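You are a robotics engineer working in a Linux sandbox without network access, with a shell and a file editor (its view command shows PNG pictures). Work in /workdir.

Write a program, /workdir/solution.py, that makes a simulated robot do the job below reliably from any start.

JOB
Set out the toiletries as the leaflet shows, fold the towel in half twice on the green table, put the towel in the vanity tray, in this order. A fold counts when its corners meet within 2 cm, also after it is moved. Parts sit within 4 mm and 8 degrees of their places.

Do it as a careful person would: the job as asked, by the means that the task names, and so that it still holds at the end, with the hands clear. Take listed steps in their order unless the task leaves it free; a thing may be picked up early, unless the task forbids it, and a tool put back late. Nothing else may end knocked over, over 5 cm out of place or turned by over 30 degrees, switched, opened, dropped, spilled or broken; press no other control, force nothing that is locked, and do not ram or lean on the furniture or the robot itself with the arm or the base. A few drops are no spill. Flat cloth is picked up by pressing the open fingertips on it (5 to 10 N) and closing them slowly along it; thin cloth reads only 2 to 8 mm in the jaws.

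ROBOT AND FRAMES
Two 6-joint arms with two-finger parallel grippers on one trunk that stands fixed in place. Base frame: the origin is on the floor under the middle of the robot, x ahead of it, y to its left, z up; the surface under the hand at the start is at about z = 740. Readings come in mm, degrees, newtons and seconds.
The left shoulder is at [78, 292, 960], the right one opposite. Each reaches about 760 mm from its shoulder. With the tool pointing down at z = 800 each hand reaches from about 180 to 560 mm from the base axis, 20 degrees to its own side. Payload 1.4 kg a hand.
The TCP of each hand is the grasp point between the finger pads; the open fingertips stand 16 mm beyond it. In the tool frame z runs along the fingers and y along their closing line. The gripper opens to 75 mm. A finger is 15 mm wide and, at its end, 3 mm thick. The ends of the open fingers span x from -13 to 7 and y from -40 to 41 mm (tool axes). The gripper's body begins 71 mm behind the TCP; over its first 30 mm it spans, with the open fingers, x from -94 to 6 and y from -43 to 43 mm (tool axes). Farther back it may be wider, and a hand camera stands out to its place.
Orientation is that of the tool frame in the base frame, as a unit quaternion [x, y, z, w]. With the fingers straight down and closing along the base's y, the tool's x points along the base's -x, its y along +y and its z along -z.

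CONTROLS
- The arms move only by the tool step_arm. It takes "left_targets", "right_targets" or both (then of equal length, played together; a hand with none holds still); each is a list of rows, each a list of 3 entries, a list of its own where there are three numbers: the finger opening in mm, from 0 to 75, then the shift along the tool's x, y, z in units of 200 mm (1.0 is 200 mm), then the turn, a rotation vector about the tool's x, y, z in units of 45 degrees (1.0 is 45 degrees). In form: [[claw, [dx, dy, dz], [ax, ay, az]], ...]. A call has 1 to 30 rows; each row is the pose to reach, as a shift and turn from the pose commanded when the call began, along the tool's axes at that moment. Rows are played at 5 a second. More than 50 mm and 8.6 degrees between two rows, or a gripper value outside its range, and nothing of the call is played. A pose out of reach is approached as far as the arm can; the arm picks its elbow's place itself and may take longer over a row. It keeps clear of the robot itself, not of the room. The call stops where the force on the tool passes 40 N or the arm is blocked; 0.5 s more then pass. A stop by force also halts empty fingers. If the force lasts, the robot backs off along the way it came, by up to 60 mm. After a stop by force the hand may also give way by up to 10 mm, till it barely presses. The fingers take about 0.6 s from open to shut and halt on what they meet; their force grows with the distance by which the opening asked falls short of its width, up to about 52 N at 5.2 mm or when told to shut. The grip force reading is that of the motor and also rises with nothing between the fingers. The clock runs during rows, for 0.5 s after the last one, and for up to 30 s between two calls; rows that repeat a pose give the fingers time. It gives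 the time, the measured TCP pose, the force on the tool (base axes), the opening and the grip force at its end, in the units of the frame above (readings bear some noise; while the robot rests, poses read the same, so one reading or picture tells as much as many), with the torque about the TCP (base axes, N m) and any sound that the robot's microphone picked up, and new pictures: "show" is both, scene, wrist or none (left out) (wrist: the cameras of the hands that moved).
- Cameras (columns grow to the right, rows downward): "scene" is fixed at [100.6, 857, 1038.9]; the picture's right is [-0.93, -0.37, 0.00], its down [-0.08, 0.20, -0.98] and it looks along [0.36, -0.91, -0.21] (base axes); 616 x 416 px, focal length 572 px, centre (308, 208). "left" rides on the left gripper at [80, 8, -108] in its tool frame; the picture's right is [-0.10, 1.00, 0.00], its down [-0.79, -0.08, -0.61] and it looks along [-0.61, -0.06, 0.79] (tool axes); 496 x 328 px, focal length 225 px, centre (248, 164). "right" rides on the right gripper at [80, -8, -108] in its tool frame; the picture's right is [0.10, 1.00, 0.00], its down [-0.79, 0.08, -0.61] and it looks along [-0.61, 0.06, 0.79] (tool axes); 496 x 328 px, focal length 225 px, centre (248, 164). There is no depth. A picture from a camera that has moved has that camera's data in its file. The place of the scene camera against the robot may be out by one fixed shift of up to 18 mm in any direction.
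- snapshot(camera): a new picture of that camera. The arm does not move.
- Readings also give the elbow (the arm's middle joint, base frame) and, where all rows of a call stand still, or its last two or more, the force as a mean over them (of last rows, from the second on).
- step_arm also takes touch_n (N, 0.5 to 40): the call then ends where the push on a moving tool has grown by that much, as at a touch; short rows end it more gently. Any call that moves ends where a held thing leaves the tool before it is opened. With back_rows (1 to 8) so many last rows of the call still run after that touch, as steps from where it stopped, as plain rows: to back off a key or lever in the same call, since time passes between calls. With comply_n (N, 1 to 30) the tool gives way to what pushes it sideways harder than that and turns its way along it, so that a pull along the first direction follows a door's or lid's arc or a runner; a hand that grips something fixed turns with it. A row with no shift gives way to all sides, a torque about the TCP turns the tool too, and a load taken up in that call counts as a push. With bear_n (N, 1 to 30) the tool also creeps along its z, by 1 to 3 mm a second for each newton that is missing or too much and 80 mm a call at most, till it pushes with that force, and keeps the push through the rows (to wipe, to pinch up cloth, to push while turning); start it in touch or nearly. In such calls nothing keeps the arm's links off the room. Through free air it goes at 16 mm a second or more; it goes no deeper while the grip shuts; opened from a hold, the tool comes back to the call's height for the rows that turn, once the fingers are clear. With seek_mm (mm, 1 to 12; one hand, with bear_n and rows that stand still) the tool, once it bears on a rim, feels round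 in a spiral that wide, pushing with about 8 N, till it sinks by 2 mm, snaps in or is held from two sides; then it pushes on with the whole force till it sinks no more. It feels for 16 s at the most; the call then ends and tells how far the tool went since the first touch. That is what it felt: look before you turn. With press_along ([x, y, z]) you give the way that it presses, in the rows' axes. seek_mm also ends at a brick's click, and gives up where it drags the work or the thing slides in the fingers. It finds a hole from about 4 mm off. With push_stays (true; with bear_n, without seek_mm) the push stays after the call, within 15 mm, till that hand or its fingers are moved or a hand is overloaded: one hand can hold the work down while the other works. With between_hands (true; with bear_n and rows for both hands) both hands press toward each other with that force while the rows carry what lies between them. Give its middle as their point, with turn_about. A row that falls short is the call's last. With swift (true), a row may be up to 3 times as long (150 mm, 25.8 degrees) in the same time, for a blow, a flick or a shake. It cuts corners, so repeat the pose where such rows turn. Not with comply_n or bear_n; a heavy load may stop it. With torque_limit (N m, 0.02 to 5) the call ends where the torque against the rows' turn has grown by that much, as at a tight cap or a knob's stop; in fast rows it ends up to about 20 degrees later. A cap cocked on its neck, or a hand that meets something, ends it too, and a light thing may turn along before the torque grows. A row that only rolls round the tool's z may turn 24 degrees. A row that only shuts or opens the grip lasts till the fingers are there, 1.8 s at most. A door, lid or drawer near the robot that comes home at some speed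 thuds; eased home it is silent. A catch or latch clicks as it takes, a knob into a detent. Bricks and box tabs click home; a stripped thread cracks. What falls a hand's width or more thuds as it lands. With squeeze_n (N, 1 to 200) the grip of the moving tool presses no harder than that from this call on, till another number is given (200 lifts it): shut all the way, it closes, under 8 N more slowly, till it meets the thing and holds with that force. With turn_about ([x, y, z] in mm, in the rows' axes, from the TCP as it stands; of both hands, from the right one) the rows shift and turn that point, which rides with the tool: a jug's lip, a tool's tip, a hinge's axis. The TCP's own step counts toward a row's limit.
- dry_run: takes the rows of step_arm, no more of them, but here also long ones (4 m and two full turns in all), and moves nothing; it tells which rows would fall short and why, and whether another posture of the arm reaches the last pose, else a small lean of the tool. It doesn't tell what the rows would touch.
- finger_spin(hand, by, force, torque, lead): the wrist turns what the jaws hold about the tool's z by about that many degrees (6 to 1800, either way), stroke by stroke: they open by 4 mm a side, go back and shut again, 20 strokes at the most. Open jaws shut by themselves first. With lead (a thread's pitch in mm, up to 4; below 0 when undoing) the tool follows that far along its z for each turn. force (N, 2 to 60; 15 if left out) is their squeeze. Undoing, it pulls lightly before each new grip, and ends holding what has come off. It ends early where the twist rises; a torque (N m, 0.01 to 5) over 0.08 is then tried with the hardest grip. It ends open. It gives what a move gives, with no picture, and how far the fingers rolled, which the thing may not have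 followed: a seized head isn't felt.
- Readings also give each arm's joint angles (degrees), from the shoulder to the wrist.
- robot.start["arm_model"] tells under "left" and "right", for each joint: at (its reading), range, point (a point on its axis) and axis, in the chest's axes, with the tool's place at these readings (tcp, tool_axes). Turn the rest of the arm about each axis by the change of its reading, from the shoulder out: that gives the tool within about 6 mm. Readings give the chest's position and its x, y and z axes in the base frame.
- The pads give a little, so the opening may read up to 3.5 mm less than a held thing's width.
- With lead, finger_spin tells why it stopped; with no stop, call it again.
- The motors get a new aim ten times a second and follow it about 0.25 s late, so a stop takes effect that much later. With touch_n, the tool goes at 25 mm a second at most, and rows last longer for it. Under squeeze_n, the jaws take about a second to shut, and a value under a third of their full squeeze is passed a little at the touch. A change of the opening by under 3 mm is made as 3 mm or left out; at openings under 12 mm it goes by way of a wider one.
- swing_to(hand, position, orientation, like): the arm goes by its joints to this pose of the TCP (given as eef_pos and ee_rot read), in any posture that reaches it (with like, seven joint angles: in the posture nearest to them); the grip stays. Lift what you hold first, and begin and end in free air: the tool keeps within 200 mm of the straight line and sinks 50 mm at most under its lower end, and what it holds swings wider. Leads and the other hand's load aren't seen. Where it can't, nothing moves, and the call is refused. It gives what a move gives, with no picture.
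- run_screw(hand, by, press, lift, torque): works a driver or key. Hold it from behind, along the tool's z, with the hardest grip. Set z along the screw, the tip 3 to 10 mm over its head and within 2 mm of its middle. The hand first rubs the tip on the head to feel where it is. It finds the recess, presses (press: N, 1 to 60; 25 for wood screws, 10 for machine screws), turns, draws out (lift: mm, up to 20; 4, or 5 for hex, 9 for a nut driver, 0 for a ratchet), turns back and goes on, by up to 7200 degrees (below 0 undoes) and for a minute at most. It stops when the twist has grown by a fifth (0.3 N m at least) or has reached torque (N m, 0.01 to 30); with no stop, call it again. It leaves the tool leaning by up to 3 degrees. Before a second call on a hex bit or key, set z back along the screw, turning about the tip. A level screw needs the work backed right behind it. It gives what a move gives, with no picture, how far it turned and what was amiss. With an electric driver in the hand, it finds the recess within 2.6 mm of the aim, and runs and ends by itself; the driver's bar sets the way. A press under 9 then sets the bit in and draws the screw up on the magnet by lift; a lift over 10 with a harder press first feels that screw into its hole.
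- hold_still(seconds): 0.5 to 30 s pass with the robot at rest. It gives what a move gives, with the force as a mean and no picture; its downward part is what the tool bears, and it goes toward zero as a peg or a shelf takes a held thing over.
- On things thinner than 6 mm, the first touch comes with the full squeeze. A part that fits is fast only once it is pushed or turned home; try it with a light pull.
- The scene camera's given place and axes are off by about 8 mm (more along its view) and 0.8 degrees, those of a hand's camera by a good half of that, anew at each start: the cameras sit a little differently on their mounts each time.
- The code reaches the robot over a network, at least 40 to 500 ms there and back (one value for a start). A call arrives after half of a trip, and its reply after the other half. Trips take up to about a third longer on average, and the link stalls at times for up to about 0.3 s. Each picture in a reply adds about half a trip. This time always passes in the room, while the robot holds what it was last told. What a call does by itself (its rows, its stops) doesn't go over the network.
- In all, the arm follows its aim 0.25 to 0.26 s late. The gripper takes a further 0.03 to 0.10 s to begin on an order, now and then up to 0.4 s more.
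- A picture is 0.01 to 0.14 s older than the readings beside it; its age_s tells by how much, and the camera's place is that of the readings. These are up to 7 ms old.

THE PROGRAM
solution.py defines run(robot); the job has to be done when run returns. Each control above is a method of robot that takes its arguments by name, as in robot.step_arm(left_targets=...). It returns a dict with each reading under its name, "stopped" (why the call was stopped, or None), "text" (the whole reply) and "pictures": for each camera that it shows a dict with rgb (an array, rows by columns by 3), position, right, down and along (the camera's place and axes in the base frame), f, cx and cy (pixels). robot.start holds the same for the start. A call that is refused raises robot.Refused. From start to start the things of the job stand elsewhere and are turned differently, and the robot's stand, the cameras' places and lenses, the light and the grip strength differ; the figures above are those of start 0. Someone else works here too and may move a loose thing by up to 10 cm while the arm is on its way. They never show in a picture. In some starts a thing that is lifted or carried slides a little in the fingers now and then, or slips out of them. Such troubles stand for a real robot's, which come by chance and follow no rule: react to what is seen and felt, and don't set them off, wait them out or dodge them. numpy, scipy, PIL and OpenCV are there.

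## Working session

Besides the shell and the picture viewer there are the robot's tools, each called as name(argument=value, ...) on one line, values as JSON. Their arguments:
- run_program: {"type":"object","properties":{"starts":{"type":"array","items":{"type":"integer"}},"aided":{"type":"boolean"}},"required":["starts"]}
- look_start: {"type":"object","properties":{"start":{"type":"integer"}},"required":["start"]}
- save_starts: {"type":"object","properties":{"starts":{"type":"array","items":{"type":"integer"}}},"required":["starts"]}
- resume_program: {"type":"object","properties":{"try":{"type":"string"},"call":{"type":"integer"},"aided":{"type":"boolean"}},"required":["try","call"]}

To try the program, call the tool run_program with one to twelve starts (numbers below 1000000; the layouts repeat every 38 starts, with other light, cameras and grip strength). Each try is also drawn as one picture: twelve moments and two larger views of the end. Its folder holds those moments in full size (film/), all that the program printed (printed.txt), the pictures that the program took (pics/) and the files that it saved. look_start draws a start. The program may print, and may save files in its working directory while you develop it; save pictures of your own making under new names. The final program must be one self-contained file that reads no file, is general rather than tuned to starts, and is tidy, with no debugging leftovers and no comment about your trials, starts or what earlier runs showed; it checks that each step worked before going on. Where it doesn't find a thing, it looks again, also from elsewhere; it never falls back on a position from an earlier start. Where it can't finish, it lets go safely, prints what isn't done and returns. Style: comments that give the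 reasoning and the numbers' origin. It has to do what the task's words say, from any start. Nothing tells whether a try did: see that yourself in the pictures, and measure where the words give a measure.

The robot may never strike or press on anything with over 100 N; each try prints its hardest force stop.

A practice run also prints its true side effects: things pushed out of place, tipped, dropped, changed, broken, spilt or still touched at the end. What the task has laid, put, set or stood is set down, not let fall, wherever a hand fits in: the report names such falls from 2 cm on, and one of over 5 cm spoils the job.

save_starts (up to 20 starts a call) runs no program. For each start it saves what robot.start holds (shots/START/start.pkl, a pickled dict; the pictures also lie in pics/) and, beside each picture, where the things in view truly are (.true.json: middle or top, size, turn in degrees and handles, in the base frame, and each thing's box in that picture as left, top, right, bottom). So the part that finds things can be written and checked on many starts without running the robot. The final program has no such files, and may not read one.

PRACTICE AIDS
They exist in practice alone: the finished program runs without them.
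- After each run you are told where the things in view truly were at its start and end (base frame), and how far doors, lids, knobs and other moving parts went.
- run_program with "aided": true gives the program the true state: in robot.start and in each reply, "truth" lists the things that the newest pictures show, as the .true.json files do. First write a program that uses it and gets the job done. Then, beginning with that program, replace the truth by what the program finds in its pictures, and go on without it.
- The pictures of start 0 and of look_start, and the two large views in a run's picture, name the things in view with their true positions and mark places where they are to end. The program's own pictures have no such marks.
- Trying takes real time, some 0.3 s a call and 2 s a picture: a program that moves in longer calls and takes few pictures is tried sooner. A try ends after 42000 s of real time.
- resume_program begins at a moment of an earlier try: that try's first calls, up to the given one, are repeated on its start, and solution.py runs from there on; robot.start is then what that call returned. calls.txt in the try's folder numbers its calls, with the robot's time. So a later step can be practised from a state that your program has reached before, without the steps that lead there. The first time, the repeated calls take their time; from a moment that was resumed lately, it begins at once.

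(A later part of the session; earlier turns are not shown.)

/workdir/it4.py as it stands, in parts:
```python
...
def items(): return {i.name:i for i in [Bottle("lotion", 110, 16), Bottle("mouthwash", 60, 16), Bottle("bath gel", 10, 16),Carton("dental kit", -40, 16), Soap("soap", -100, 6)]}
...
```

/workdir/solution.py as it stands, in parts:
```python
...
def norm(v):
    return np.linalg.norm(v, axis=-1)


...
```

View /tmp/w0.png

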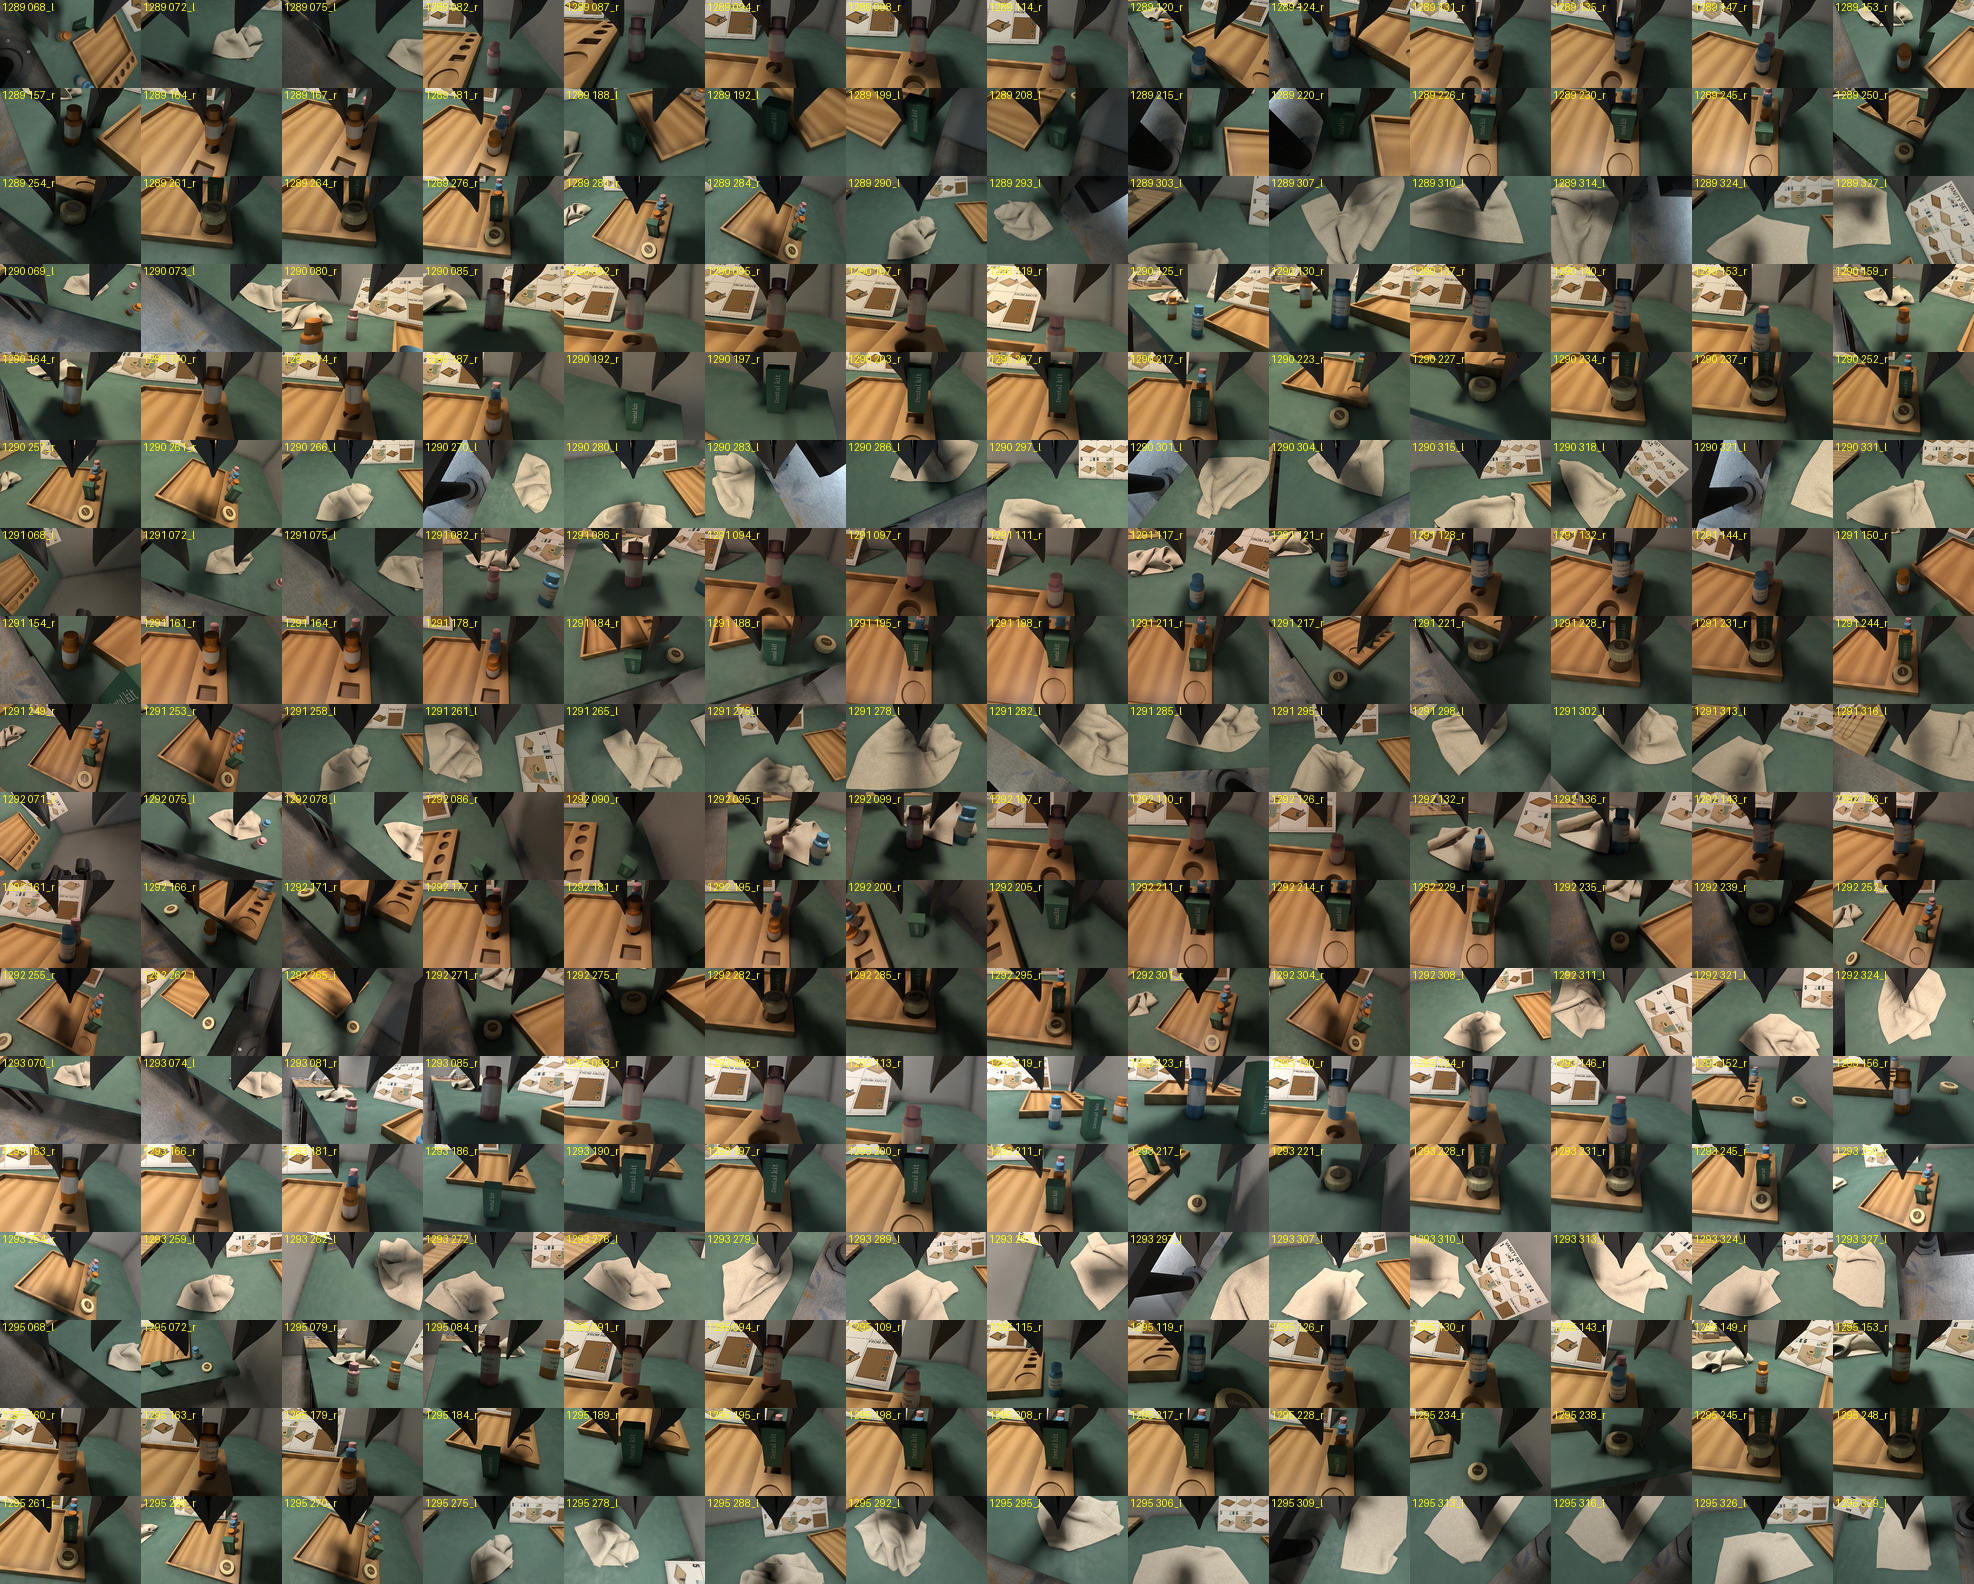

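View /tmp/w1.png

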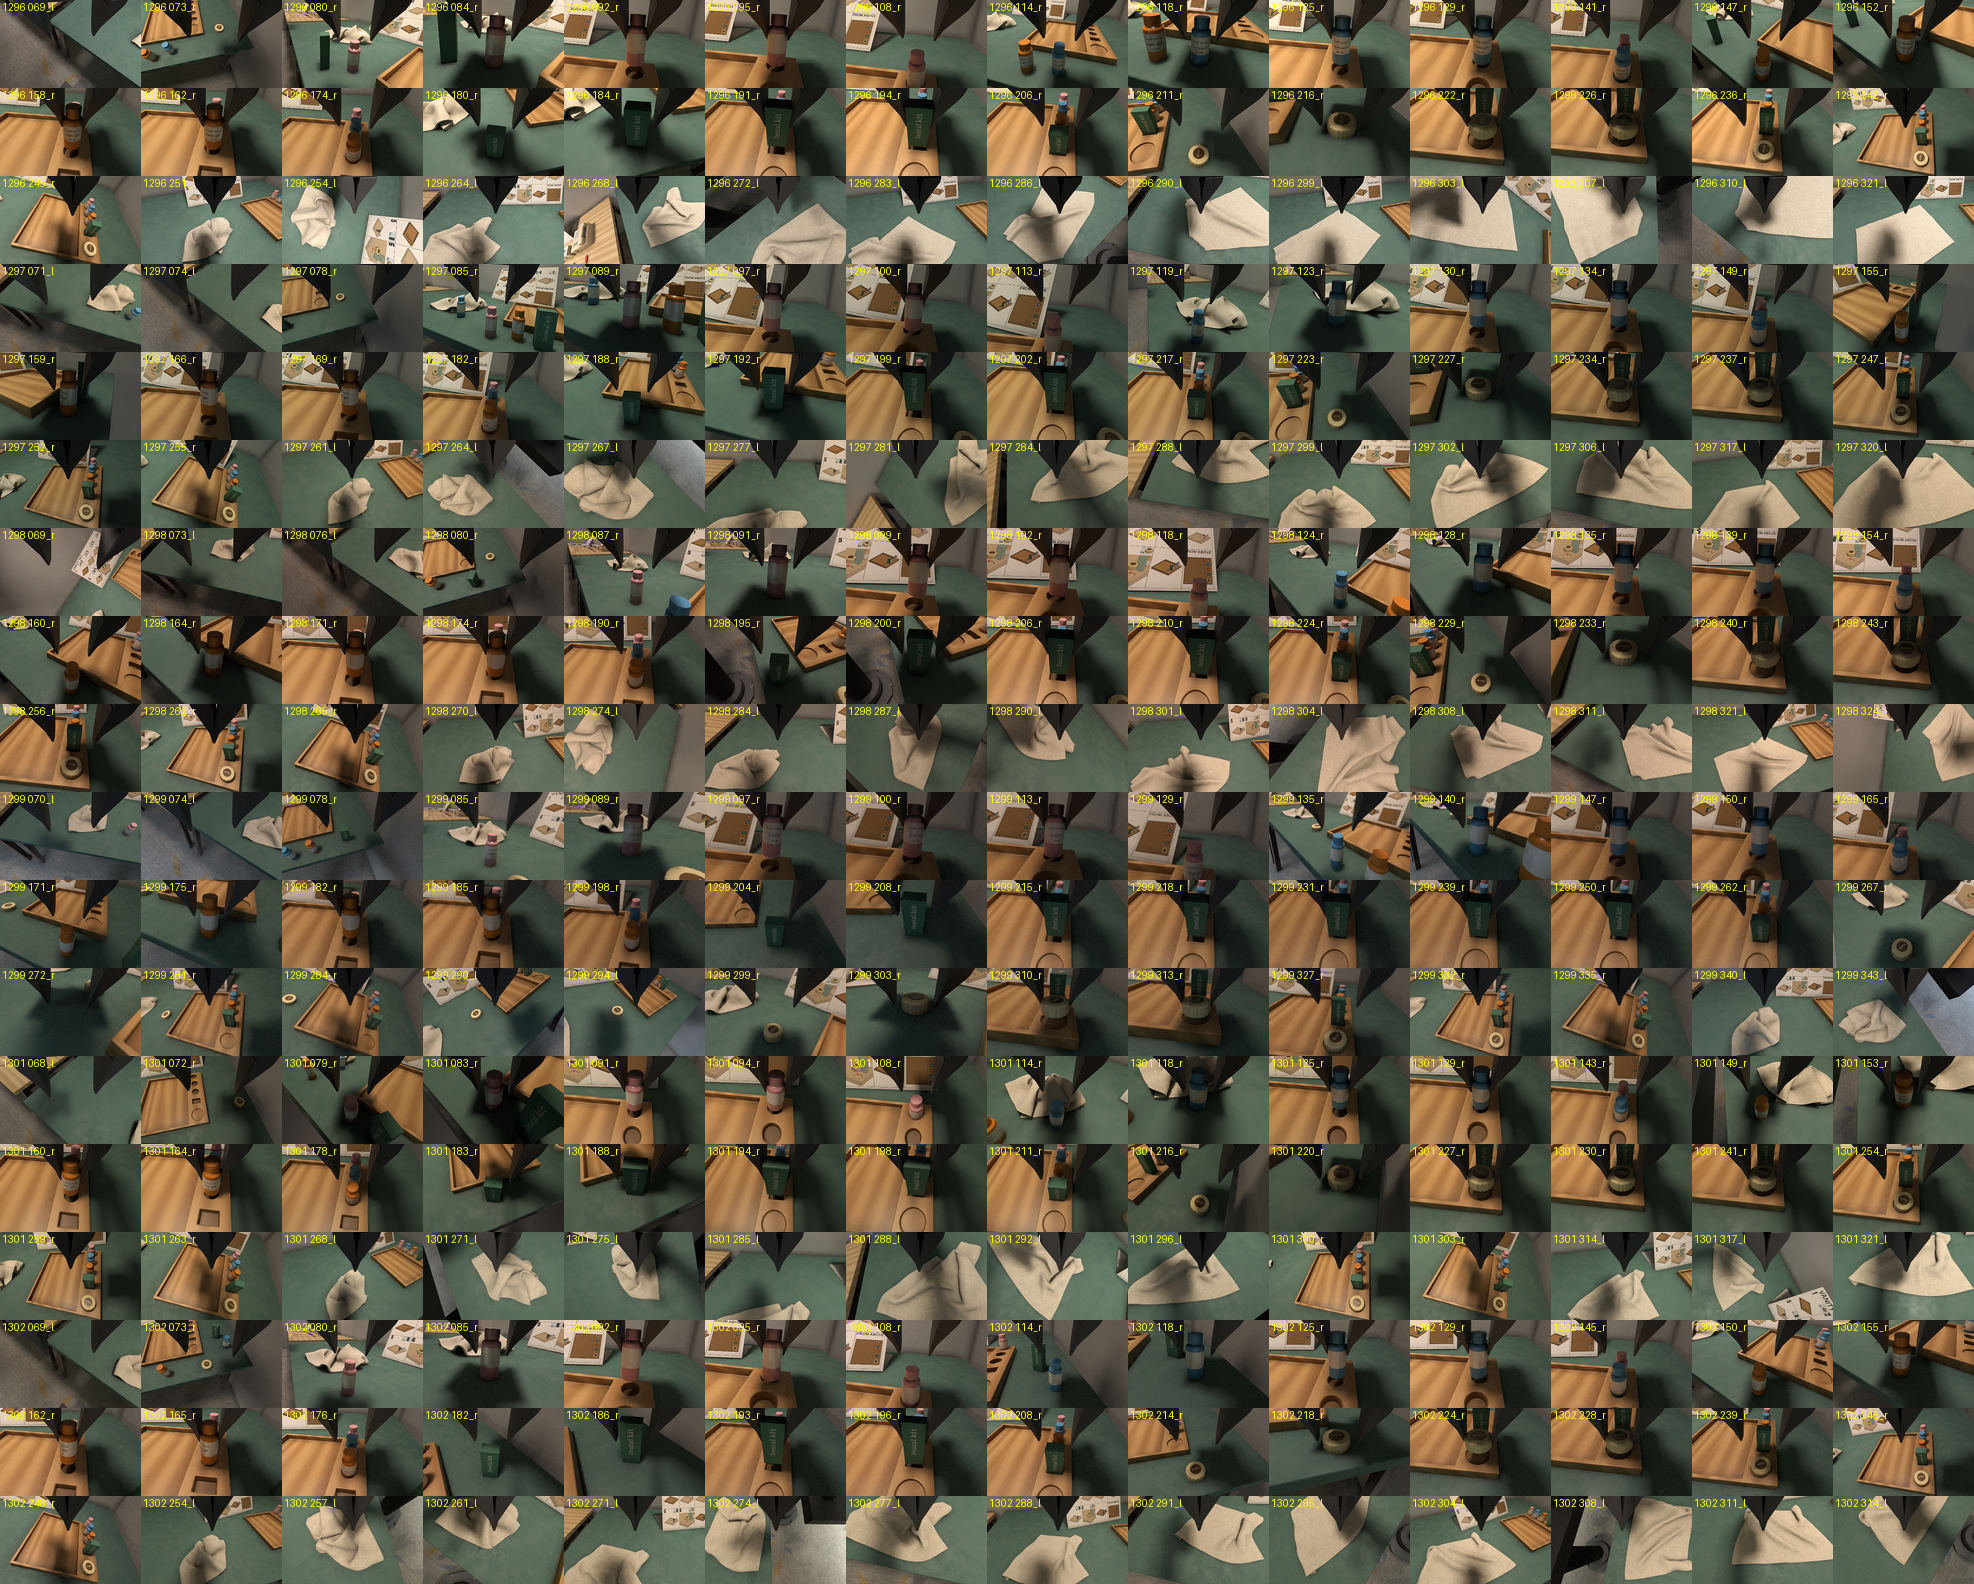

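View /tmp/w2.png

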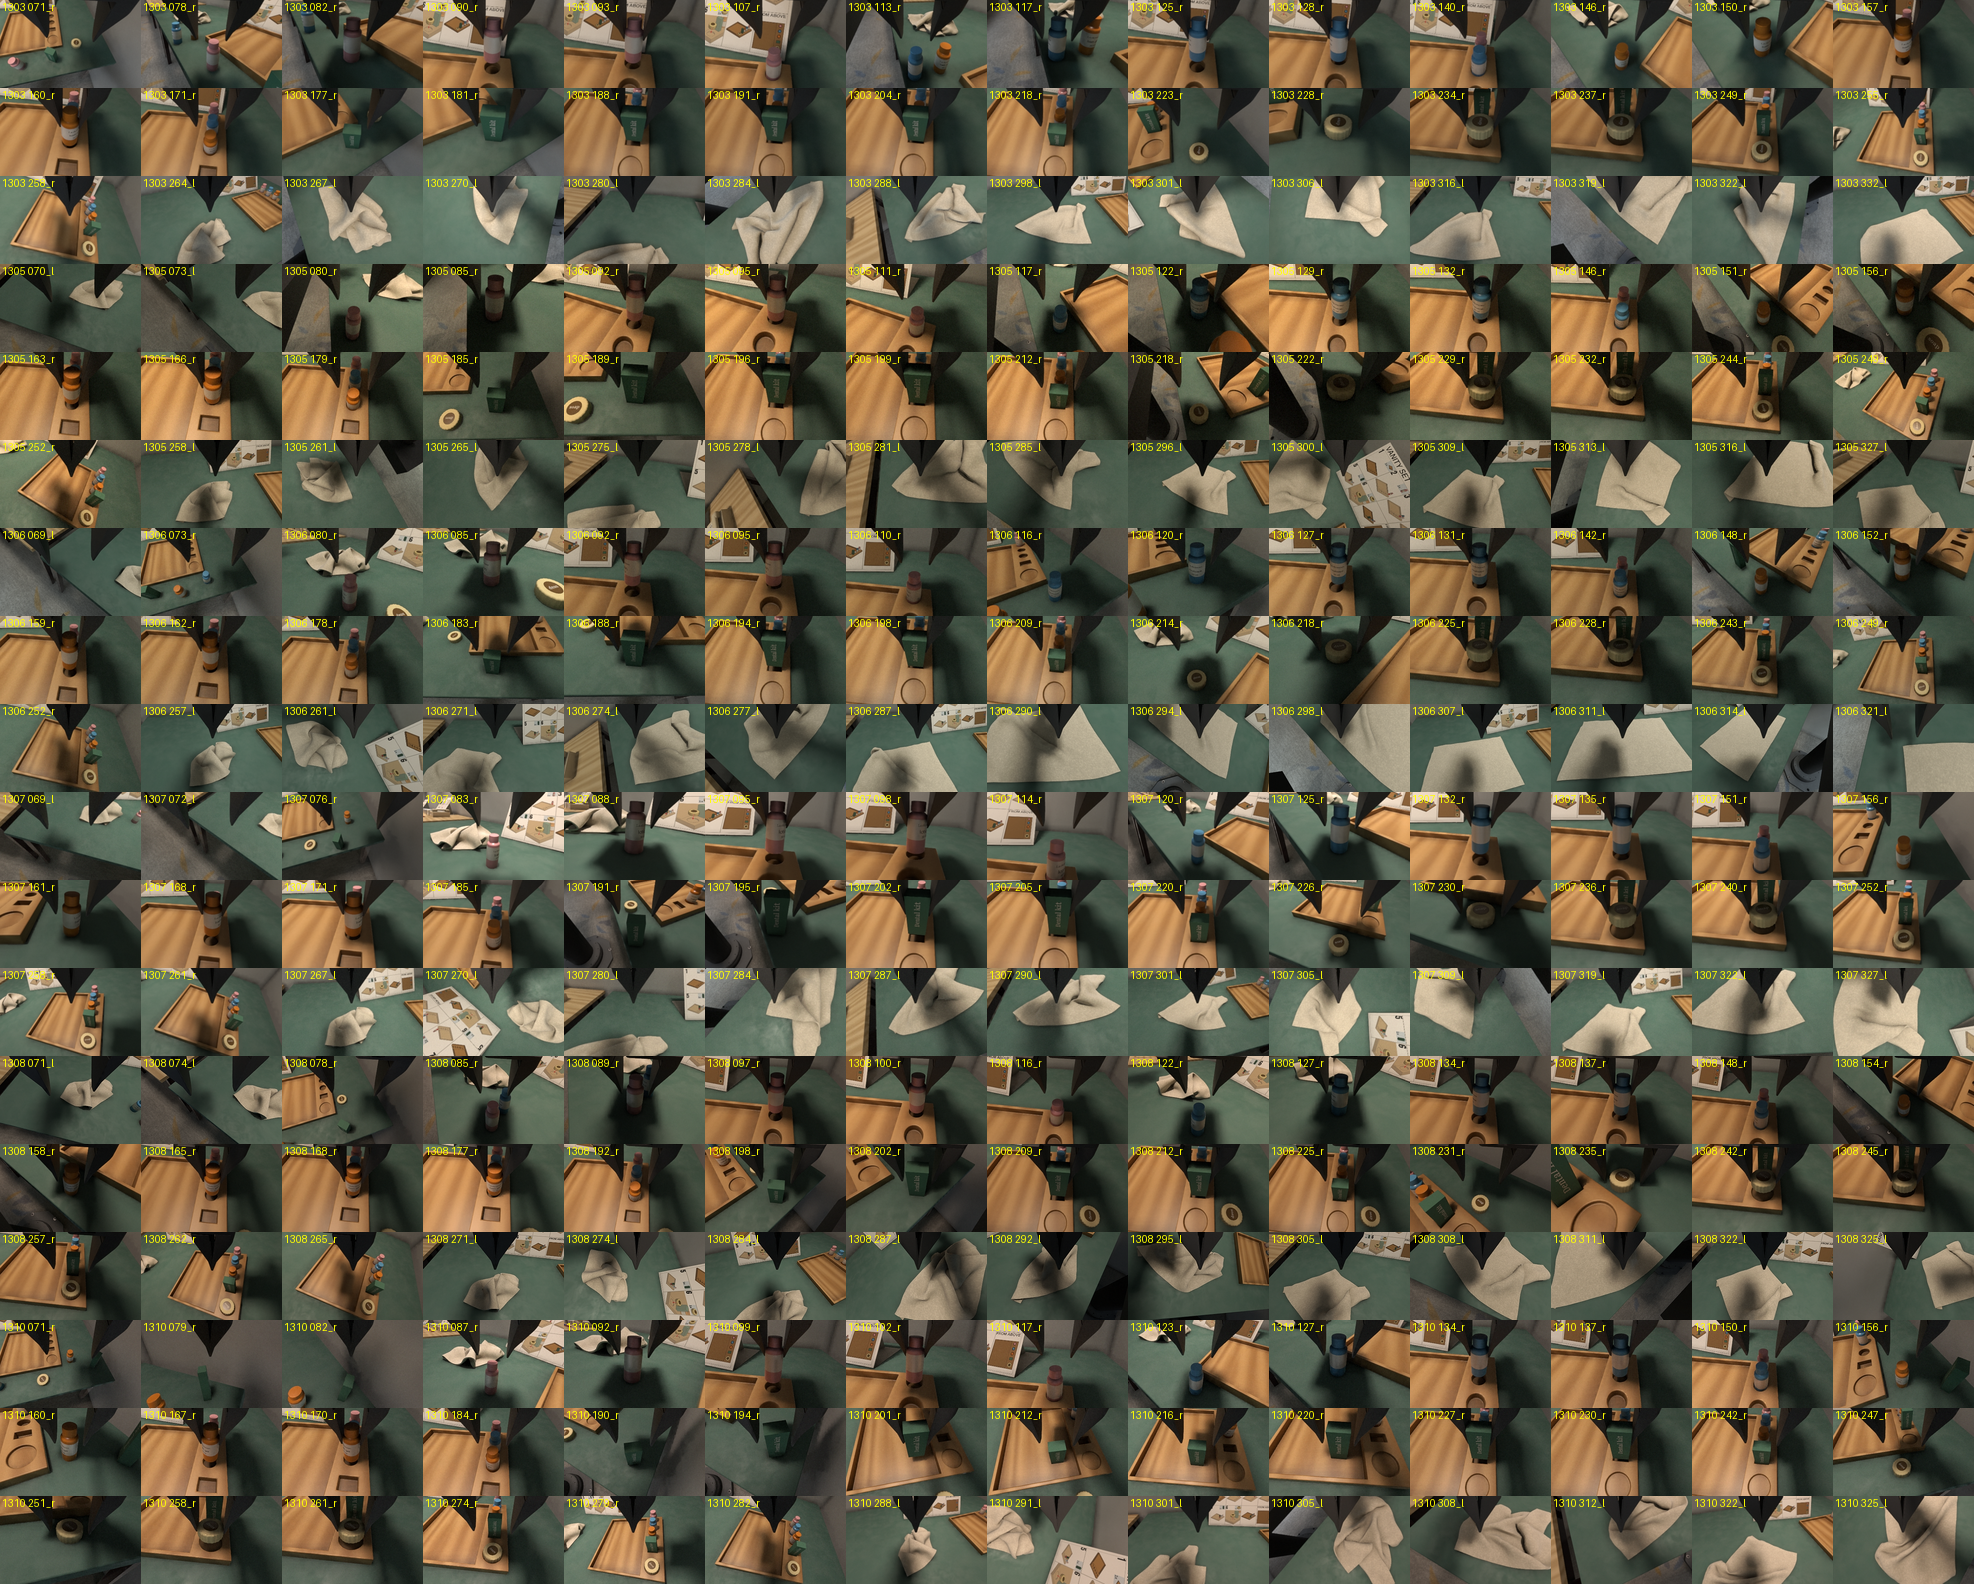

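```bash
cd /workdir && python3 - <<'EOF'
import numpy as np
E={1301:[[326,-99,750],[323,-106,773],[328,-93,767],[327,-99,756]],1302:[[455,-106,749],[457,-108,767],[458,-98,762],[459,-104,755]],
1303:[[412,-105,751],[411,-106,768],[412,-95,763],[413,-101,757]],1304:[[373,-147,753],[375,-149,772],[379,-138,768],[376,-146,760]],
1305:[[372,2,751],[370,-11,772],[372,4,762],[370,-1,757]],1306:[[424,-98,749],[427,-103,774],[430,-90,768],[427,-95,756]],
1307:[[457,-56,749],[462,-55,774],[463,-46,762],[459,-55,755]],1308:[[355,-58,749],[354,-63,772],[356,-50,761],[356,-57,755]],
1309:[[314,45,749],[309,33,768],[315,46,761],[317,43,755]],1310:[[415,-100,749],[412,-107,768],[413,-95,761],[418,-101,755]],
1326:[[407,259,749],[404,269,772],[402,273,767],[407,262,757]],1349:[[440,224,749],[443,220,771],[436,233,761],[442,225,755]]}
for s,C in E.items():
    C=np.array(C,float); D=C[:,None]-C
    print(s,'level %.1f  3D %.1f  height %d'%(np.linalg.norm(D[...,:2],axis=-1).max(),np.linalg.norm(D,axis=-1).max(),np.ptp(C[:,2])))
EOF
cmp solution.py runs/117_start1349/solution.py && python3 -m py_compile solution.py && echo "final file = tested file"; cat runs/11[67]_start*/printed.txt | wc -c
```

```text
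1301 level 13.9  3D 24.2  height 23
1302 level 10.0  3D 18.2  height 18
1303 level 11.0  3D 17.1  height 17
1304 level 11.7  3D 19.2  height 19
1305 level 15.1  3D 24.8  height 21
1306 level 13.3  3D 25.7  height 25
1307 level 11.7  3D 25.5  height 25
1308 level 13.2  3D 23.6  height 23
1309 level 14.3  3D 23.0  height 19
1310 level 12.0  3D 20.5  height 19
1326 level 14.9  3D 25.3  height 23
1349 level 14.8  3D 22.6  height 22
final file = tested file
0
```

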